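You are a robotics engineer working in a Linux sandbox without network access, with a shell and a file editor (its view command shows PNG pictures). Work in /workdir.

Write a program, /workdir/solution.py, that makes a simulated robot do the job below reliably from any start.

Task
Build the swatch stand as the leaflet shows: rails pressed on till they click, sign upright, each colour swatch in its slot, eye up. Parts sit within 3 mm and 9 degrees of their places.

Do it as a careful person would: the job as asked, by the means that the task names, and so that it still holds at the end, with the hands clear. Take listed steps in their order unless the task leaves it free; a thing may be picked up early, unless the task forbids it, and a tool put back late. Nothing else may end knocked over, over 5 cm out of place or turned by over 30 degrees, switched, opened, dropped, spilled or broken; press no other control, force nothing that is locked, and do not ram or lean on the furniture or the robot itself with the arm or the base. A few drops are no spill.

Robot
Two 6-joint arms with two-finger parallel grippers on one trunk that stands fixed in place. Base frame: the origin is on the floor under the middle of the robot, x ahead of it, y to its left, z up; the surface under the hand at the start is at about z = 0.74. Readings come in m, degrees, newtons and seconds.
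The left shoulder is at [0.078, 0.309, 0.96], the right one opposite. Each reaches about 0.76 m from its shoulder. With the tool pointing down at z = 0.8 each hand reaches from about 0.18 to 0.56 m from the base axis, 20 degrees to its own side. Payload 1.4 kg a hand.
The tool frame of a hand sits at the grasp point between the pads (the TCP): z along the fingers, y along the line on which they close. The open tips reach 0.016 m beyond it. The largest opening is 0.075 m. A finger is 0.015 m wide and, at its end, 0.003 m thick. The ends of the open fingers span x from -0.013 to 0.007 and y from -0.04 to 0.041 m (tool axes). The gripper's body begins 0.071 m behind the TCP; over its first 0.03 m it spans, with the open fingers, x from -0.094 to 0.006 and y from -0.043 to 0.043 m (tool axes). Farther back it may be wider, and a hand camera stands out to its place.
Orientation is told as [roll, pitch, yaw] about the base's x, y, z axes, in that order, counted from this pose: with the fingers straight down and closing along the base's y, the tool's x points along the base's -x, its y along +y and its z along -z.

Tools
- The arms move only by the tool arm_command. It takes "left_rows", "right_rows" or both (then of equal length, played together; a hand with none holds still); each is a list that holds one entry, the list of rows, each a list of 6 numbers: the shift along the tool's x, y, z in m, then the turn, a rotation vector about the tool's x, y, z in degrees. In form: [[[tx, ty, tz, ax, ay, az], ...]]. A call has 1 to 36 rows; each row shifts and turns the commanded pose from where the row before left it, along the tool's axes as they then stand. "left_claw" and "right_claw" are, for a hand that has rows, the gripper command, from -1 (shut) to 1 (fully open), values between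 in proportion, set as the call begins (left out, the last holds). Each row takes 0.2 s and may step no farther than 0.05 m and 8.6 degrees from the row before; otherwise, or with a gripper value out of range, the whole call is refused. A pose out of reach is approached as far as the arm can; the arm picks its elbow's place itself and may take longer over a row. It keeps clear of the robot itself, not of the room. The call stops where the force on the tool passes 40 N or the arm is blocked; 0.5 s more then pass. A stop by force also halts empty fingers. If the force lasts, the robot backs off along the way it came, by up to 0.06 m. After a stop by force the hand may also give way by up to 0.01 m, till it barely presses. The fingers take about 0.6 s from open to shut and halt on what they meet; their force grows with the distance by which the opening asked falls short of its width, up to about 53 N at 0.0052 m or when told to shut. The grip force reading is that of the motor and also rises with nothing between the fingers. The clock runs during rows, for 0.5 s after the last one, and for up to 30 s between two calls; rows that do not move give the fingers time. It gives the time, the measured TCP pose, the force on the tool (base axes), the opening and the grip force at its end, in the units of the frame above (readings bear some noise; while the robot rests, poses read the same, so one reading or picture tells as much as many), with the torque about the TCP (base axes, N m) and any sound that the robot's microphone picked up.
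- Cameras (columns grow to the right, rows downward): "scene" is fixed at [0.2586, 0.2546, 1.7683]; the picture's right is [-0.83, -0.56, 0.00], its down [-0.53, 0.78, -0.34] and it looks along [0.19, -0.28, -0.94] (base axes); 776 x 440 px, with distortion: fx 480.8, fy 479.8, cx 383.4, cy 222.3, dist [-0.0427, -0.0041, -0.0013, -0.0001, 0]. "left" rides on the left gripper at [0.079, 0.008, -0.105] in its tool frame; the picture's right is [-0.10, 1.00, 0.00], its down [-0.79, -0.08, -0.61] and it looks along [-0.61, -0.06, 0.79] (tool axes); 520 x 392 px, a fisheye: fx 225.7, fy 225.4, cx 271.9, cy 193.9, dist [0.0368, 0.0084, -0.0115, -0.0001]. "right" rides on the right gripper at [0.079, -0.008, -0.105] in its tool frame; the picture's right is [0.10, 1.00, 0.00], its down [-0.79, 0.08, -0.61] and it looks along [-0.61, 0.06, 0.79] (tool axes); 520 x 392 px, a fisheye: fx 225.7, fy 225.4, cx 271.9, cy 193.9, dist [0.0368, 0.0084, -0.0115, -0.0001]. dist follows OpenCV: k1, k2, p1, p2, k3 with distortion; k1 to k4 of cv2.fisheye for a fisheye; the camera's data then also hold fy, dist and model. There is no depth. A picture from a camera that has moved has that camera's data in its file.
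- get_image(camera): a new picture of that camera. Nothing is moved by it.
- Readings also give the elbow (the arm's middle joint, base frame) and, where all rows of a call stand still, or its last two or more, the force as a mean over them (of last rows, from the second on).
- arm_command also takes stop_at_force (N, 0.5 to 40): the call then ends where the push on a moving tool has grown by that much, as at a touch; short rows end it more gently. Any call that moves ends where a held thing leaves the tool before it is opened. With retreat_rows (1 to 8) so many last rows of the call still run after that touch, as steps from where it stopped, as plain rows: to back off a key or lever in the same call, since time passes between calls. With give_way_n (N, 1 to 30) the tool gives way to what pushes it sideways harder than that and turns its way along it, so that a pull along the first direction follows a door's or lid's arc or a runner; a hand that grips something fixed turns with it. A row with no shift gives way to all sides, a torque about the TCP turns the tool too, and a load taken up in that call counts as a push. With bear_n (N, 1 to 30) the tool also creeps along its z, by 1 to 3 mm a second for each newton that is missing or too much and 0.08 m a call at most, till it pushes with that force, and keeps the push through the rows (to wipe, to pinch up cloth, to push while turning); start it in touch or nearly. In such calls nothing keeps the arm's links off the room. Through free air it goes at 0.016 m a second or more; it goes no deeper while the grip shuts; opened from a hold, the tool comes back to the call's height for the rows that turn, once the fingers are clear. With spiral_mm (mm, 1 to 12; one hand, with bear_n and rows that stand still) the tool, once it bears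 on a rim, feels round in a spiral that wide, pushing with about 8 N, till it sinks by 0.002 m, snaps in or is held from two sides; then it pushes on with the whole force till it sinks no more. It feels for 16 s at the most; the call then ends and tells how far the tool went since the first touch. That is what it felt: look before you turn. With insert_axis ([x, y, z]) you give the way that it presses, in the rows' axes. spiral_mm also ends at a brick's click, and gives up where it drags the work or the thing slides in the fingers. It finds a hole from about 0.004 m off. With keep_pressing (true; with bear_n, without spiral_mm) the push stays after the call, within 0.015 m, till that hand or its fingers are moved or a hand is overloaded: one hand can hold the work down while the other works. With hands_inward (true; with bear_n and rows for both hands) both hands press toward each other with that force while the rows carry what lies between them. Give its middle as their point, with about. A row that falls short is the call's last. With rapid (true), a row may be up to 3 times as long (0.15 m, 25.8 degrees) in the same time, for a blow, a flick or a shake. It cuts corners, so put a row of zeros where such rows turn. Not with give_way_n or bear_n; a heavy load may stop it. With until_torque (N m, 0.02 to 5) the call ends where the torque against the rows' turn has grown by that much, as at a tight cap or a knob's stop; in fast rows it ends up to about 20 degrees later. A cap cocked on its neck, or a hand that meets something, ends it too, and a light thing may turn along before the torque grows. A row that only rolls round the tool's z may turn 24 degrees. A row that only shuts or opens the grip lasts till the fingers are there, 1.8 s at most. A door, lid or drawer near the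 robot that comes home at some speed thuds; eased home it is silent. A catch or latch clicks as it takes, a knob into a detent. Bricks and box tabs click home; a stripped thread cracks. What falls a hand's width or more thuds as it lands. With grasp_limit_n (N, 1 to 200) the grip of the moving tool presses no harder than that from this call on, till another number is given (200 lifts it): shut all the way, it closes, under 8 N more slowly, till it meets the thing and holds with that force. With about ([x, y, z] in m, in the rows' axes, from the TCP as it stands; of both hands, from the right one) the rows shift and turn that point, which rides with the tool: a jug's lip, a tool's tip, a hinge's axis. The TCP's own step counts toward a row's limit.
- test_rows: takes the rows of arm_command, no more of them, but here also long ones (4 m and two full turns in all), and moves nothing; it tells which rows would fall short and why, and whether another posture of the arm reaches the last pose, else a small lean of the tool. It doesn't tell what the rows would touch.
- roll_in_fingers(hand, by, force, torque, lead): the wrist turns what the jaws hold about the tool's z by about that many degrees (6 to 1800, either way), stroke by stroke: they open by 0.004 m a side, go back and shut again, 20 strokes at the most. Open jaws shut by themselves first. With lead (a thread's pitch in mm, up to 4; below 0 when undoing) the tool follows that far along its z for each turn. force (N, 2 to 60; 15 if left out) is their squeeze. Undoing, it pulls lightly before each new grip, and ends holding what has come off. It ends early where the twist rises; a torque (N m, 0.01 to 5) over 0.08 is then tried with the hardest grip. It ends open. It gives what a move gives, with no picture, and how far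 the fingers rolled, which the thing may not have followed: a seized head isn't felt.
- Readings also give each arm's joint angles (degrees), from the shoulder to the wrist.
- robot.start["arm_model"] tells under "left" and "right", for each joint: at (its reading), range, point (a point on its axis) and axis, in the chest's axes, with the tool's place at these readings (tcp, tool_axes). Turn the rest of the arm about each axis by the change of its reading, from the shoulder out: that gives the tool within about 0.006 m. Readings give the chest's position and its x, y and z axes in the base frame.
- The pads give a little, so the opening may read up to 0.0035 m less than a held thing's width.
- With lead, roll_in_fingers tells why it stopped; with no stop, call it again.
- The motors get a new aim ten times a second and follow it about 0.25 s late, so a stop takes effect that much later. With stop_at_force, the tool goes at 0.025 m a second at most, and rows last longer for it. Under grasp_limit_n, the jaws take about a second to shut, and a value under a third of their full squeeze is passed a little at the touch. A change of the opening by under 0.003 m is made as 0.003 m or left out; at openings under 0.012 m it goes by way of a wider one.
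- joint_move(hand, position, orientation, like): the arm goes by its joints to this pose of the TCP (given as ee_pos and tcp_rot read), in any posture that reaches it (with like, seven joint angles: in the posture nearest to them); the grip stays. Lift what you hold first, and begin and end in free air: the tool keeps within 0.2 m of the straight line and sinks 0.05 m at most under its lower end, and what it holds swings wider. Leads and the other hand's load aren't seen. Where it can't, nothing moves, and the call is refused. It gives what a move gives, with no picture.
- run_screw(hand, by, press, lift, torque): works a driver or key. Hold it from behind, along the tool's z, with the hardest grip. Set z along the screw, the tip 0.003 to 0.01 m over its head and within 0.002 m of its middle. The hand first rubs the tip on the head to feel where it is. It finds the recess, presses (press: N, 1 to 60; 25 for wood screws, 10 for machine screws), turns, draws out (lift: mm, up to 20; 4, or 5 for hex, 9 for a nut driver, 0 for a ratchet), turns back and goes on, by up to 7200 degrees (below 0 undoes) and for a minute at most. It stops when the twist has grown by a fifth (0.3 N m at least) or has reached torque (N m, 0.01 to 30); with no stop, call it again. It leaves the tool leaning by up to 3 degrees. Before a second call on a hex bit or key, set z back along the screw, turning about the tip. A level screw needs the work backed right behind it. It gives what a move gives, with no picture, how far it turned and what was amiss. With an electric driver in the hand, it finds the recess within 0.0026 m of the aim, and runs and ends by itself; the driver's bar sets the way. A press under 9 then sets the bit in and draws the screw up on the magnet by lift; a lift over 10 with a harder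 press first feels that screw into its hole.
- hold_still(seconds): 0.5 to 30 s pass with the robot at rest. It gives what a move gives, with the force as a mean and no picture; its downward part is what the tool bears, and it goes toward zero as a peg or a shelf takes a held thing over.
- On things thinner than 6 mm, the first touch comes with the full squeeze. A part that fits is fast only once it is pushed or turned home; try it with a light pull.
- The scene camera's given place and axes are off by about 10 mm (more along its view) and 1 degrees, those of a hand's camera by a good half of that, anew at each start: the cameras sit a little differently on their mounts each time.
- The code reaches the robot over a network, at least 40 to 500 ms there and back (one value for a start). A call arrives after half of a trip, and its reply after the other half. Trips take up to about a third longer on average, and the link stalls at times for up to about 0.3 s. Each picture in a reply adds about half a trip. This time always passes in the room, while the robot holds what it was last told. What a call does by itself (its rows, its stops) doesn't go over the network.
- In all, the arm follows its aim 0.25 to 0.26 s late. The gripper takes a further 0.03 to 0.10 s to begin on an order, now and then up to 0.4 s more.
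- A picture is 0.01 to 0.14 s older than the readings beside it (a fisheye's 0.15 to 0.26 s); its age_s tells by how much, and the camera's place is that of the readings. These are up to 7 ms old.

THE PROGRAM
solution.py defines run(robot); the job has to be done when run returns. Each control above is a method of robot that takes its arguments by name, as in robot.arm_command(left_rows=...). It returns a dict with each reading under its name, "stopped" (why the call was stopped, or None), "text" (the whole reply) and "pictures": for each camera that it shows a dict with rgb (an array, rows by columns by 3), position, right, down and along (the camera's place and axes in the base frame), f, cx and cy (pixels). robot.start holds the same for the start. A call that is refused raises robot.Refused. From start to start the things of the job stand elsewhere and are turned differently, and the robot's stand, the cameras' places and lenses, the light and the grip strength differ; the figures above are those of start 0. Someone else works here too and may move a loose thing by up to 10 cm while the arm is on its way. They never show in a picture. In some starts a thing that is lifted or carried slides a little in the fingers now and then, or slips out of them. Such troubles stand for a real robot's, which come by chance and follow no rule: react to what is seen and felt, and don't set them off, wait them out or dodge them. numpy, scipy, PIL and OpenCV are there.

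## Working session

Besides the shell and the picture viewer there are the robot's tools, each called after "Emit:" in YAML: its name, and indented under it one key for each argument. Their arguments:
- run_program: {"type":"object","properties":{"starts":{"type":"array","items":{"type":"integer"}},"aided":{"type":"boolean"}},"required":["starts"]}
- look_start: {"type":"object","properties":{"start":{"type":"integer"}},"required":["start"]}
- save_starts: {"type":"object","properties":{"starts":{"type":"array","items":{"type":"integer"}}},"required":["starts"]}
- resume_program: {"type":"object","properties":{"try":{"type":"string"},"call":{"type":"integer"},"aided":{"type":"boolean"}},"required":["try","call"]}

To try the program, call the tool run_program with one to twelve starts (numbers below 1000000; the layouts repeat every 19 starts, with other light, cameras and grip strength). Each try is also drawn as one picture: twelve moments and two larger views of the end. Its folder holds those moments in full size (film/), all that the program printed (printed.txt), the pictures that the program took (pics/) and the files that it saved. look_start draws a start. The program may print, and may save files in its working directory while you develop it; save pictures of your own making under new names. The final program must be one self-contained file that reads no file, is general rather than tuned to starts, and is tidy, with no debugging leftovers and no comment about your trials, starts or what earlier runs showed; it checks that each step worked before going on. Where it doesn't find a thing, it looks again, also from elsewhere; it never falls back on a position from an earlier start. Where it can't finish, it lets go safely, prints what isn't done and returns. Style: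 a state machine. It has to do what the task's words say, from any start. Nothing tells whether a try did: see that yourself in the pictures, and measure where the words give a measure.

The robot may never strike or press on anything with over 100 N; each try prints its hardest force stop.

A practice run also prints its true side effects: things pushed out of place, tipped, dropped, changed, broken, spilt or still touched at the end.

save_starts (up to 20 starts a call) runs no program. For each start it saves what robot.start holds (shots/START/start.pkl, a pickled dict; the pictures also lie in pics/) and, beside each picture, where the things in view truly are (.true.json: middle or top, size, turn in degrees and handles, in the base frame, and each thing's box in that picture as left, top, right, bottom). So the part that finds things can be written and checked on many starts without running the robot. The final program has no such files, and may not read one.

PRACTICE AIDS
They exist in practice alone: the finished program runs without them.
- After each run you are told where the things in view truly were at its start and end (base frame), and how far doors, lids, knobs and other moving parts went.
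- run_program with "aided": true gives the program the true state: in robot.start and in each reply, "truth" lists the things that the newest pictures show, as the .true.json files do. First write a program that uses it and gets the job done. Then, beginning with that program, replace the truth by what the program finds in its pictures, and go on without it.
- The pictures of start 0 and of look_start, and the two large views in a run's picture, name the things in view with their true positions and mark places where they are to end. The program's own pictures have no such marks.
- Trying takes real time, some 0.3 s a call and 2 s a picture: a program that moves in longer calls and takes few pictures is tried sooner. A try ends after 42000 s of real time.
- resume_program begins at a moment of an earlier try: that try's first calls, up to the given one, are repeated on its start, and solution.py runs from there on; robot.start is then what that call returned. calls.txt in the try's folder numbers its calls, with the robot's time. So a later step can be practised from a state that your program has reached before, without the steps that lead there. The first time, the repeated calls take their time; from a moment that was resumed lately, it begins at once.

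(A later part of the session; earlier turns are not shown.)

Emit:
run_program:
  starts: [1,3,4,8,12,17]

```text
start 1: the program ran to its end; ended at 59 s after 48 calls; force stops 0; side effects: none; picture: runs/005_start1/film.png
truly, at the start (base frame, m): swatch stand plinth middle [0.467, 0.039, 0.753], turned -179.0 degrees; colour swatch middle [0.435, -0.321, 0.769], turned -91.0 degrees; colour swatch middle [0.506, 0.422, 0.769], turned -93.0 degrees; colour swatch middle [0.499, 0.282, 0.769], turned -93.0 degrees; colour swatch middle [0.498, -0.182, 0.769], turned -91.0 degrees; colour swatch middle [0.438, -0.181, 0.769], turned -91.0 degrees; colour swatch middle [0.503, 0.352, 0.769], turned -93.0 degrees; colour swatch middle [0.443, 0.355, 0.769], turned -93.0 degrees; colour swatch middle [0.446, 0.425, 0.769], turned -93.0 degrees; colour swatch middle [0.496, -0.252, 0.769], turned -91.0 degrees; colour swatch middle [0.439, 0.285, 0.769], turned -93.0 degrees; colour swatch middle [0.436, -0.251, 0.769], turned -91.0 degrees; colour swatch middle [0.495, -0.322, 0.769], turned -91.0 degrees; header sign middle [0.621, -0.255, 0.808], turned -91.0 degrees; low rail middle [0.563, 0.349, 0.752], turned -93.0 degrees; middle rail middle [0.556, -0.253, 0.76], turned -91.0 degrees
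truly, at the end (base frame, m): swatch stand plinth middle [0.467, 0.039, 0.753], turned -179.0 degrees; colour swatch middle [0.435, -0.321, 0.769], turned -91.0 degrees; colour swatch middle [0.506, 0.422, 0.769], turned -93.0 degrees; colour swatch middle [0.499, 0.282, 0.769], turned -93.0 degrees; colour swatch middle [0.498, -0.182, 0.769], turned -91.0 degrees; colour swatch middle [0.438, -0.181, 0.769], turned -91.0 degrees; colour swatch middle [0.503, 0.352, 0.769], turned -93.0 degrees; colour swatch middle [0.443, 0.355, 0.769], turned -93.0 degrees; colour swatch middle [0.446, 0.425, 0.769], turned -93.0 degrees; colour swatch middle [0.496, -0.252, 0.769], turned -91.0 degrees; colour swatch middle [0.439, 0.285, 0.769], turned -93.0 degrees; colour swatch middle [0.436, -0.251, 0.769], turned -91.0 degrees; colour swatch middle [0.495, -0.322, 0.769], turned -91.0 degrees; header sign middle [0.621, -0.255, 0.808], turned -91.0 degrees; low rail middle [0.563, 0.349, 0.752], turned -93.0 degrees; middle rail middle [0.556, -0.253, 0.76], turned -91.0 degrees
7934 7983

start 3: the program ran to its end; ended at 69 s after 48 calls; force stops 0; side effects: none; picture: runs/005_start3/film.png
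truly, at the start (base frame, m): swatch stand plinth middle [0.523, 0.069, 0.753], turned 37.0 degrees; colour swatch middle [0.435, -0.325, 0.769], turned -90.0 degrees; colour swatch middle [0.495, 0.425, 0.769], turned -90.0 degrees; colour swatch middle [0.495, 0.285, 0.769], turned -90.0 degrees; colour swatch middle [0.495, -0.185, 0.769], turned -90.0 degrees; colour swatch middle [0.435, -0.185, 0.769], turned -90.0 degrees; colour swatch middle [0.495, 0.355, 0.769], turned -90.0 degrees; colour swatch middle [0.435, 0.355, 0.769], turned -90.0 degrees; colour swatch middle [0.435, 0.425, 0.769], turned -90.0 degrees; colour swatch middle [0.495, -0.255, 0.769], turned -90.0 degrees; colour swatch middle [0.435, 0.285, 0.769], turned -90.0 degrees; colour swatch middle [0.435, -0.255, 0.769], turned -90.0 degrees; colour swatch middle [0.495, -0.325, 0.769], turned -90.0 degrees; header sign middle [0.62, -0.255, 0.808], turned -90.0 degrees; low rail middle [0.513, 0.376, 0.752], turned 90.0 degrees; middle rail middle [0.555, -0.255, 0.76], turned -90.0 degrees
truly, at the end (base frame, m): swatch stand plinth middle [0.523, 0.069, 0.753], turned 37.0 degrees; colour swatch middle [0.435, -0.325, 0.769], turned -90.0 degrees; colour swatch middle [0.495, 0.425, 0.769], turned -90.0 degrees; colour swatch middle [0.495, 0.285, 0.769], turned -90.0 degrees; colour swatch middle [0.495, -0.185, 0.769], turned -90.0 degrees; colour swatch middle [0.435, -0.185, 0.769], turned -90.0 degrees; colour swatch middle [0.495, 0.355, 0.769], turned -90.0 degrees; colour swatch middle [0.435, 0.355, 0.769], turned -90.0 degrees; colour swatch middle [0.435, 0.425, 0.769], turned -90.0 degrees; colour swatch middle [0.495, -0.255, 0.769], turned -90.0 degrees; colour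 swatch middle [0.435, 0.285, 0.769], turned -90.0 degrees; colour swatch middle [0.435, -0.255, 0.769], turned -90.0 degrees; colour swatch middle [0.495, -0.325, 0.769], turned -90.0 degrees; header sign middle [0.62, -0.255, 0.808], turned -90.0 degrees; low rail middle [0.513, 0.376, 0.752], turned 90.0 degrees; middle rail middle [0.555, -0.255, 0.76], turned -90.0 degrees
7934 7990

start 4: the program ran to its end; ended at 80 s after 48 calls; force stops 0; side effects: none; picture: runs/005_start4/film.png
truly, at the start (base frame, m): swatch stand plinth middle [0.569, 0.092, 0.753], turned 69.0 degrees; colour swatch middle [0.485, -0.275, 0.769], turned -90.0 degrees; colour swatch middle [0.562, 0.453, 0.769], turned -90.0 degrees; colour swatch middle [0.563, 0.313, 0.769], turned -90.0 degrees; colour swatch middle [0.545, -0.135, 0.769], turned -90.0 degrees; colour swatch middle [0.485, -0.135, 0.769], turned -90.0 degrees; colour swatch middle [0.563, 0.383, 0.769], turned -90.0 degrees; colour swatch middle [0.503, 0.382, 0.769], turned -90.0 degrees; colour swatch middle [0.502, 0.452, 0.769], turned -90.0 degrees; colour swatch middle [0.545, -0.205, 0.769], turned -90.0 degrees; colour swatch middle [0.503, 0.312, 0.769], turned -90.0 degrees; colour swatch middle [0.485, -0.205, 0.769], turned -90.0 degrees; colour swatch middle [0.545, -0.275, 0.769], turned -90.0 degrees; header sign middle [0.67, -0.205, 0.808], turned -90.0 degrees; low rail middle [0.623, 0.383, 0.752], turned -90.0 degrees; middle rail middle [0.615, -0.215, 0.755], turned 77.0 degrees
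truly, at the end (base frame, m): swatch stand plinth middle [0.569, 0.092, 0.753], turned 69.0 degrees; colour swatch middle [0.485, -0.275, 0.769], turned -90.0 degrees; colour swatch middle [0.562, 0.453, 0.769], turned -90.0 degrees; colour swatch middle [0.563, 0.313, 0.769], turned -90.0 degrees; colour swatch middle [0.545, -0.135, 0.769], turned -90.0 degrees; colour swatch middle [0.485, -0.135, 0.769], turned -90.0 degrees; colour swatch middle [0.563, 0.383, 0.769], turned -90.0 degrees; colour swatch middle [0.503, 0.382, 0.769], turned -90.0 degrees; colour swatch middle [0.502, 0.452, 0.769], turned -90.0 degrees; colour swatch middle [0.545, -0.205, 0.769], turned -90.0 degrees; colour swatch middle [0.503, 0.312, 0.769], turned -90.0 degrees; colour swatch middle [0.485, -0.205, 0.769], turned -90.0 degrees; colour swatch middle [0.545, -0.275, 0.769], turned -90.0 degrees; header sign middle [0.67, -0.205, 0.808], turned -90.0 degrees; low rail middle [0.623, 0.383, 0.752], turned -90.0 degrees; middle rail middle [0.615, -0.215, 0.755], turned 77.0 degrees
7951 8011

start 8: the program ran to its end; ended at 66 s after 48 calls; force stops 0; side effects: none; picture: runs/005_start8/film.png
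truly, at the start (base frame, m): swatch stand plinth middle [0.547, 0.051, 0.753], turned -179.0 degrees; colour swatch middle [0.485, -0.325, 0.769], turned -90.0 degrees; colour swatch middle [0.551, 0.41, 0.769], turned -93.0 degrees; colour swatch middle [0.545, 0.27, 0.769], turned -93.0 degrees; colour swatch middle [0.545, -0.185, 0.769], turned -90.0 degrees; colour swatch middle [0.485, -0.185, 0.769], turned -90.0 degrees; colour swatch middle [0.548, 0.34, 0.769], turned -93.0 degrees; colour swatch middle [0.488, 0.343, 0.769], turned -93.0 degrees; colour swatch middle [0.491, 0.413, 0.769], turned -93.0 degrees; colour swatch middle [0.545, -0.255, 0.769], turned -90.0 degrees; colour swatch middle [0.485, 0.273, 0.769], turned -93.0 degrees; colour swatch middle [0.485, -0.255, 0.769], turned -90.0 degrees; colour swatch middle [0.545, -0.325, 0.769], turned -90.0 degrees; header sign middle [0.67, -0.255, 0.808], turned -90.0 degrees; low rail middle [0.608, 0.337, 0.752], turned -93.0 degrees; middle rail middle [0.578, -0.245, 0.755], turned 88.0 degrees
truly, at the end (base frame, m): swatch stand plinth middle [0.547, 0.051, 0.753], turned -179.0 degrees; colour swatch middle [0.485, -0.325, 0.769], turned -90.0 degrees; colour swatch middle [0.551, 0.41, 0.769], turned -93.0 degrees; colour swatch middle [0.545, 0.27, 0.769], turned -93.0 degrees; colour swatch middle [0.545, -0.185, 0.769], turned -90.0 degrees; colour swatch middle [0.485, -0.185, 0.769], turned -90.0 degrees; colour swatch middle [0.548, 0.34, 0.769], turned -93.0 degrees; colour swatch middle [0.488, 0.343, 0.769], turned -93.0 degrees; colour swatch middle [0.491, 0.413, 0.769], turned -93.0 degrees; colour swatch middle [0.545, -0.255, 0.769], turned -90.0 degrees; colour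 swatch middle [0.485, 0.273, 0.769], turned -93.0 degrees; colour swatch middle [0.485, -0.255, 0.769], turned -90.0 degrees; colour swatch middle [0.545, -0.325, 0.769], turned -90.0 degrees; header sign middle [0.67, -0.255, 0.808], turned -90.0 degrees; low rail middle [0.608, 0.337, 0.752], turned -93.0 degrees; middle rail middle [0.578, -0.245, 0.755], turned 88.0 degrees
7953 8005

start 12: the program ran to its end; ended at 60 s after 48 calls; force stops 0; side effects: none; picture: runs/005_start12/film.png
truly, at the start (base frame, m): swatch stand plinth middle [0.521, -0.056, 0.753], turned -30.0 degrees; colour swatch middle [0.485, -0.425, 0.769], turned -90.0 degrees; colour swatch middle [0.545, 0.325, 0.769], turned -90.0 degrees; colour swatch middle [0.545, 0.185, 0.769], turned -90.0 degrees; colour swatch middle [0.545, -0.285, 0.769], turned -90.0 degrees; colour swatch middle [0.485, -0.285, 0.769], turned -90.0 degrees; colour swatch middle [0.545, 0.255, 0.769], turned -90.0 degrees; colour swatch middle [0.485, 0.255, 0.769], turned -90.0 degrees; colour swatch middle [0.485, 0.325, 0.769], turned -90.0 degrees; colour swatch middle [0.545, -0.355, 0.769], turned -90.0 degrees; colour swatch middle [0.485, 0.185, 0.769], turned -90.0 degrees; colour swatch middle [0.485, -0.355, 0.769], turned -90.0 degrees; colour swatch middle [0.545, -0.425, 0.769], turned -90.0 degrees; header sign middle [0.67, -0.355, 0.808], turned -90.0 degrees; low rail middle [0.605, 0.255, 0.752], turned -90.0 degrees; middle rail middle [0.613, -0.364, 0.755], turned 73.0 degrees
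truly, at the end (base frame, m): swatch stand plinth middle [0.521, -0.056, 0.753], turned -30.0 degrees; colour swatch middle [0.485, -0.425, 0.769], turned -90.0 degrees; colour swatch middle [0.545, 0.325, 0.769], turned -90.0 degrees; colour swatch middle [0.545, 0.185, 0.769], turned -90.0 degrees; colour swatch middle [0.545, -0.285, 0.769], turned -90.0 degrees; colour swatch middle [0.485, -0.285, 0.769], turned -90.0 degrees; colour swatch middle [0.545, 0.255, 0.769], turned -90.0 degrees; colour swatch middle [0.485, 0.255, 0.769], turned -90.0 degrees; colour swatch middle [0.485, 0.325, 0.769], turned -90.0 degrees; colour swatch middle [0.545, -0.355, 0.769], turned -90.0 degrees; colour swatch middle [0.485, 0.185, 0.769], turned -90.0 degrees; colour swatch middle [0.485, -0.355, 0.769], turned -90.0 degrees; colour swatch middle [0.545, -0.425, 0.769], turned -90.0 degrees; header sign middle [0.67, -0.355, 0.808], turned -90.0 degrees; low rail middle [0.605, 0.255, 0.752], turned -90.0 degrees; middle rail middle [0.613, -0.364, 0.755], turned 73.0 degrees
7934 7983

start 17: the program ran to its end; ended at 61 s after 48 calls; force stops 0; side effects: none; picture: runs/005_start17/film.png
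truly, at the start (base frame, m): swatch stand plinth middle [0.454, 0.006, 0.753], turned -80.0 degrees; colour swatch middle [0.435, -0.375, 0.769], turned -90.0 degrees; colour swatch middle [0.504, 0.366, 0.769], turned -91.0 degrees; colour swatch middle [0.501, 0.226, 0.769], turned -91.0 degrees; colour swatch middle [0.495, -0.235, 0.769], turned -90.0 degrees; colour swatch middle [0.435, -0.235, 0.769], turned -90.0 degrees; colour swatch middle [0.502, 0.296, 0.769], turned -91.0 degrees; colour swatch middle [0.442, 0.297, 0.769], turned -91.0 degrees; colour swatch middle [0.444, 0.367, 0.769], turned -91.0 degrees; colour swatch middle [0.495, -0.305, 0.769], turned -90.0 degrees; colour swatch middle [0.441, 0.227, 0.769], turned -91.0 degrees; colour swatch middle [0.435, -0.305, 0.769], turned -90.0 degrees; colour swatch middle [0.495, -0.375, 0.769], turned -90.0 degrees; header sign middle [0.62, -0.305, 0.808], turned -90.0 degrees; low rail middle [0.562, 0.295, 0.752], turned -91.0 degrees; middle rail middle [0.524, -0.301, 0.755], turned 92.0 degrees
truly, at the end (base frame, m): swatch stand plinth middle [0.454, 0.006, 0.753], turned -80.0 degrees; colour swatch middle [0.435, -0.375, 0.769], turned -90.0 degrees; colour swatch middle [0.504, 0.366, 0.769], turned -91.0 degrees; colour swatch middle [0.501, 0.226, 0.769], turned -91.0 degrees; colour swatch middle [0.495, -0.235, 0.769], turned -90.0 degrees; colour swatch middle [0.435, -0.235, 0.769], turned -90.0 degrees; colour swatch middle [0.502, 0.296, 0.769], turned -91.0 degrees; colour swatch middle [0.442, 0.297, 0.769], turned -91.0 degrees; colour swatch middle [0.444, 0.367, 0.769], turned -91.0 degrees; colour swatch middle [0.495, -0.305, 0.769], turned -90.0 degrees; colour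 swatch middle [0.441, 0.227, 0.769], turned -91.0 degrees; colour swatch middle [0.435, -0.305, 0.769], turned -90.0 degrees; colour swatch middle [0.495, -0.375, 0.769], turned -90.0 degrees; header sign middle [0.62, -0.305, 0.808], turned -90.0 degrees; low rail middle [0.562, 0.295, 0.752], turned -91.0 degrees; middle rail middle [0.524, -0.301, 0.755], turned 92.0 degrees
7934 7985
```

```bash
cd /workdir; ls runs; cat runs/005*/printed.txt; grep -h UNREA runs/005_start1/say.txt; cut -c1-170 runs/005_start1/say.txt | head -20
```

```text
002_start1
003_start0
004_start0
004_start15
005_start1
005_start12
005_start17
005_start3
005_start4
005_start8
7934 7983
7934 7983
7934 7985
7934 7990
7951 8011
7953 8005
1  left cmd [ 330.  400. 1000.] err [-1.4  0.6  0.2] [0.39 0.07 0.1 ] dq [-0.01 -0.31  0.34 -0.09  0.4   0.11] F [-6.0, -1.0, -2.5] 0.075  
3  right cmd [ 330. -400. 1000.] err [-1.9 -1.1 -0.1] [-0.43 -0.13  0.1 ] dq [-0.09 -0.58  0.7  -0.39 -0.36  0.19] F [-8.4, 1.3, -4.0] 0.075  
5  left cmd [420. 300. 980.] err [-3.   0.5  1.1] [-0.2   0.3   0.07] dq [ 0.17 -0.39  0.28  0.41 -0.21 -0.07] F [-3.9, 1.5, -2.5] 0.075  
7  left cmd [500. 300. 940.] err [-1.9  0.7  1.1] [-0.1  -0.    0.17] dq [ 0.13 -0.5   0.54 -0.04 -0.08  0.07] F [4.9, -0.7, 2.6] 0.075  
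9  left cmd [420. 120. 960.] err [0.1 0.8 2.1] [-0.5  -0.36 -0.28] dq [ 0.21 -0.67  0.54 -0.45 -0.35 -0.43] F [1.1, 1.2, -0.8] 0.075  
11  left cmd [330. 400. 960.] err [-0.2 -1.5  0.8] [ 0.64 -0.19  0.1 ] dq [-0.5  -0.51  0.4  -0.27  0.55  0.6 ] F [-2.7, -1.2, -0.7] 0.075  
12  left cmd [300. 250. 840.] err [-1.1  0.2  1.4] [-0.1 -0.   0.4] dq [ 0.04 -0.31 -0.01  0.38 -0.17  0.35] F [-3.1, 5.2, 1.2] 0.075  
13  left cmd [300. 250. 840.] err [-1.1  0.   1.5] [-0.1 -0.   0.3] dq [-0.02 -0.34  0.    0.39 -0.16  0.31] F [0.2, 1.0, 1.0] 0.075  
15  left cmd [300. 250. 840.] err [-1.3  0.5  0.8] [-0.2   0.09  0.04] dq [ 0.05 -0.43  0.29  0.09 -0.21 -0.06] F [0.1, 0.5, -0.2] 0.06  
17  left cmd [300. 250. 840.] err [-1.   0.8  0.9] [-0.2 -0.   0.2] dq [ 0.14 -0.43  0.25  0.08 -0.18  0.02] F [-1.0, -0.2, -0.2] 0.045  
19  left cmd [300. 250. 840.] err [-0.8  0.7  1. ] [-0.2 -0.   0.2] dq [ 0.15 -0.41  0.18  0.12 -0.17  0.01] F [-0.9, 0.9, 0.4] 0.03  
21  left cmd [300. 250. 840.] err [-0.9  0.7  1. ] [-0.    0.27  0.23] dq [ 0.13 -0.13 -0.08  0.46 -0.17  0.06] F [-0.8, 1.7, 0.8] 0.015  
23  left cmd [300. 250. 840.] err [-0.9  0.7  1.1] [-0.1   0.27  0.23] dq [ 0.17 -0.21 -0.05  0.43 -0.24 -0.01] F [-1.5, 0.6, -0.1] 0.0  
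25  left cmd [300. 300. 860.] err [ 1.2 -0.8  0.4] [0.3 0.  0. ] dq [-0.33  0.31 -0.37  0.11  0.29  0.33] F [-3.4, -1.8, -1.3] 0.075  
26  left cmd [330. 400. 960.] err [ 0.7 -0.7  0.9] [ 0.45 -0.23 -0.4 ] dq [-0.38 -0.26  0.07 -0.16  0.35 -0.02] F [-3.8, -1.6, -1.6] 0.075  
27  right cmd [ 420. -300.  980.] err [-2.8  0.3 -0.1] [ 0.3   0.1  -0.05] dq [-0.09 -0.56  0.78 -0.12  0.3  -0.01] F [-8.7, -0.7, -2.7] 0.075  
29  right cmd [ 500. -300.  940.] err [-2.3 -1.2  2.9] [ 0.1  -0.2  -0.17] dq [-0.2  -0.82  0.65 -0.03  0.1  -0.  ] F [5.1, 0.9, 1.6] 0.075  
31  right cmd [ 420. -120.  960.] err [ 1.4 -0.1  2.2] [ 0.69 -0.29 -0.09] dq [-0.3  -0.29 -0.08 -0.21  0.5   0.13] F [-1.4, -1.4, -1.6] 0.075  
33  right cmd [ 330. -400.  960.] err [-0.1  0.7 -0.8] [-0.45 -0.23 -0.1 ] dq [ 0.27 -0.39  0.61 -0.58 -0.35 -0.37] F [-2.4, 1.7, -0.7] 0.075  
34  right cmd [ 300. -250.  840.] err [-0.9 -1.8  0.5] [ 0.3   0.09 -0.44] dq [-0.43 -0.41  0.28  0.02  0.29  0.07] F [4.1, 4.0, -1.9] 0.075  
```

```bash
cd /workdir; ls; ls dev runs; cat dev/kin.py; cat dev/h0.py; cat solution.py
```

```text
dev
k0.py
mont.py
pics
runs
shots
solution.py
start0
v
dev:
__pycache__
cal0.py
cal15.pkl
h0.py
k1.py
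kin.py
lm.py
t1.py
t2.py
t3.py
t4.py
t5.py
vis0.py
vis1.py

runs:
002_start1
003_start0
004_start0
004_start15
005_start1
005_start12
005_start17
005_start3
005_start4
005_start8
import numpy as np
from scipy.spatial.transform import Rotation as Rot
R0=np.diag([-1.,1,-1])
def rx(a): c,s=np.cos(np.radians(a)),np.sin(np.radians(a)); return np.array([[1,0,0],[0,c,-s],[0,s,c]])
def ry(a): c,s=np.cos(np.radians(a)),np.sin(np.radians(a)); return np.array([[c,0,s],[0,1,0],[-s,0,c]])
def rz(a): c,s=np.cos(np.radians(a)),np.sin(np.radians(a)); return np.array([[c,-s,0],[s,c,0],[0,0,1]])
def rmat(rpy): return rz(rpy[2])@ry(rpy[1])@rx(rpy[0])@R0
def pose(R,p):
    T=np.eye(4);T[:3,:3]=R;T[:3,3]=p;return T
def inv(T): return pose(T[:3,:3].T,-T[:3,:3].T@T[:3,3])
SIDE={'left':1,'right':-1}
UP,FORE,FOFF,LINK=0.264,np.hypot(.245,.06),np.degrees(np.arctan2(.06,.245)),0.074
WT=np.array([0.044,0,0.1663])
def canon(h,q):
    s=SIDE[h];return np.array([-s*q[0],q[1],q[3],q[4],s*(q[5]-90),s*q[6]])
def fk(h,c):
    A=rz(c[0]);z=np.array([0,0,1.])
    p=np.array([.06,.3*SIDE[h],.96])+A@(np.array([.02,0,0])+ry(c[1])@z*UP+ry(c[1]+c[2]-FOFF)@z*FORE+ry(c[1]+c[2]+c[3])@z*LINK)
    R=A@ry(c[1]+c[2]+c[3]-180)@rx(c[4])@rz(c[5])@R0
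    return pose(R,p+R@WT)
def ik(h,T):
    R=T[:3,:3];W=T[:3,3]-R@WT-np.array([.06,.3*SIDE[h],.96])
    az=np.degrees(np.arctan2(W[1],W[0]));M=rz(-az)@R@R0
    b=np.degrees(np.arcsin(np.clip(-M[1,2],-1,1)));a=np.degrees(np.arctan2(M[0,2],M[2,2]));ro=np.degrees(np.arctan2(M[1,0],M[1,1]))
    r=np.hypot(W[0],W[1])-.02+LINK*np.sin(np.radians(a));z=W[2]+LINK*np.cos(np.radians(a))
    d=np.hypot(r,z);slack=UP+FORE-d
    e=np.degrees(np.arccos(np.clip((d*d-UP**2-FORE**2)/(2*UP*FORE),-1,1)))
    q2=np.degrees(np.arctan2(r,z)-np.arctan2(FORE*np.sin(np.radians(e)),UP+FORE*np.cos(np.radians(e))))
    c=np.array([az,q2,e+FOFF,a+180-q2-e-FOFF,b,ro])
    return c,slack
def margin(h,T):
    c,sl=ik(h,T)
    return min(sl*1000,88-abs(c[3]),88-abs(c[4]),118-abs(c[5]),175-c[2],118-c[1],c[1]+88)
from kin import *
import pickle,time
np.set_printoptions(precision=2,suppress=True,linewidth=170)
class H:
    def __init__(s,robot):
        s.robot=robot;s.r=robot.start;s.log=[('start',{},robot.start)]
        s.cmd={h:s.T(h) for h in SIDE}
    def T(s,h): return pose(rmat(s.r[h+'_tcp_rot']),s.r[h+'_ee_pos'])
    def call(s,name,**kw):
        r=getattr(s.robot,name)(**kw);s.log.append((name,kw,r))
        if 'time_s' in r: s.r=r
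        return r
    def rows(s,A,B,step=.03,turn=6):
        rv=Rot.from_matrix(A[:3,:3].T@B[:3,:3]).as_rotvec();d=B[:3,3]-A[:3,3]
        n=int(max(1,np.ceil(np.linalg.norm(d)/step),np.ceil(np.degrees(np.linalg.norm(rv))/turn)))
        rows=[];R=A[:3,:3]
        for i in range(n):
            rows.append([float(x) for x in(*(R.T@d/n),*np.degrees(rv/n))]);R=R@Rot.from_rotvec(rv/n).as_matrix()
        return rows
    def go(s,h,*Ts,step=.03,turn=6,rest=0,tag='',**kw):
        rows=[];A=s.cmd[h]
        for T in Ts:
            if margin(h,T)<3: say("UNREACHABLE",T[:3,3],ik(h,T));return
            rows+=s.rows(A,T,step,turn);A=T
        rows+=[[0.]*6]*rest
        for k in range(0,len(rows),36): r=s.call('arm_command',**{h+'_rows':[rows[k:k+36]]},**kw)
        s.cmd[h]=A;s.show(h,tag);return r
    def show(s,h,tag=''):
        r=s.r;M=s.T(h);C=s.cmd[h]
        ex=[l for l in r['text'].split('\n') if not any(l.startswith(k) for k in('time_s','left_','right_','chest','left joints','right joints'))]
        say(len(s.log)-1,tag,h,'cmd',C[:3,3]*1000,'err',(M-C)[:3,3]*1000,np.degrees(Rot.from_matrix(M[:3,:3]@C[:3,:3].T).as_rotvec()),'dq',ik(h,M)[0]-ik(h,C)[0],'F',r[h+'_force'],r[h+'_opening'],r['stopped'] or '',ex or '')
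    def pic(s,c): return s.call('get_image',camera=c)
    def save(s): pickle.dump(s.log,open('log.pkl','wb'))
def P(x,y,z,yaw=0,pitch=0,roll=0): return pose(rx(roll)@ry(pitch)@rz(yaw)@R0,[x,y,z])
def sh(T,x=0,y=0,z=0):
    T=T.copy();T[:3,3]+=[x,y,z];return T
def say(*a):
    with open('say.txt','a') as f: print(*a,file=f)
import sys;sys.path.insert(0,'/workdir/dev')
from h0 import *
def run(robot):
    s=H(robot);t=time.time()
    try: body(s)
    finally: s.save();print(round(t%10000),round(time.time()%10000))
def body(s):
    for h,g in SIDE.items():
        s.go(h,P(.33,.4*g,1.0,10*g));s.pic(h)
    for h,g in SIDE.items():
        s.go(h,P(.42,.3*g,.98,0,-10));s.pic(h)
        s.go(h,P(.5,.3*g,.94,0,-15));s.pic(h)
        s.go(h,P(.42,.12*g,.96,-20*g,-10));s.pic(h)
        s.go(h,P(.33,.4*g,.96,10*g))
        s.go(h,P(.30,.25*g,.84,-90*g,0,-25*g*-1))
        for c in(1,.6,.2,-.2,-.6,-1):
            s.go(h,s.cmd[h],rest=4,**{h+'_claw':c});s.pic(h)
        s.go(h,P(.30,.3*g,.86,-90*g),**{h+'_claw':1})
        s.go(h,P(.33,.4*g,.96,10*g))
```

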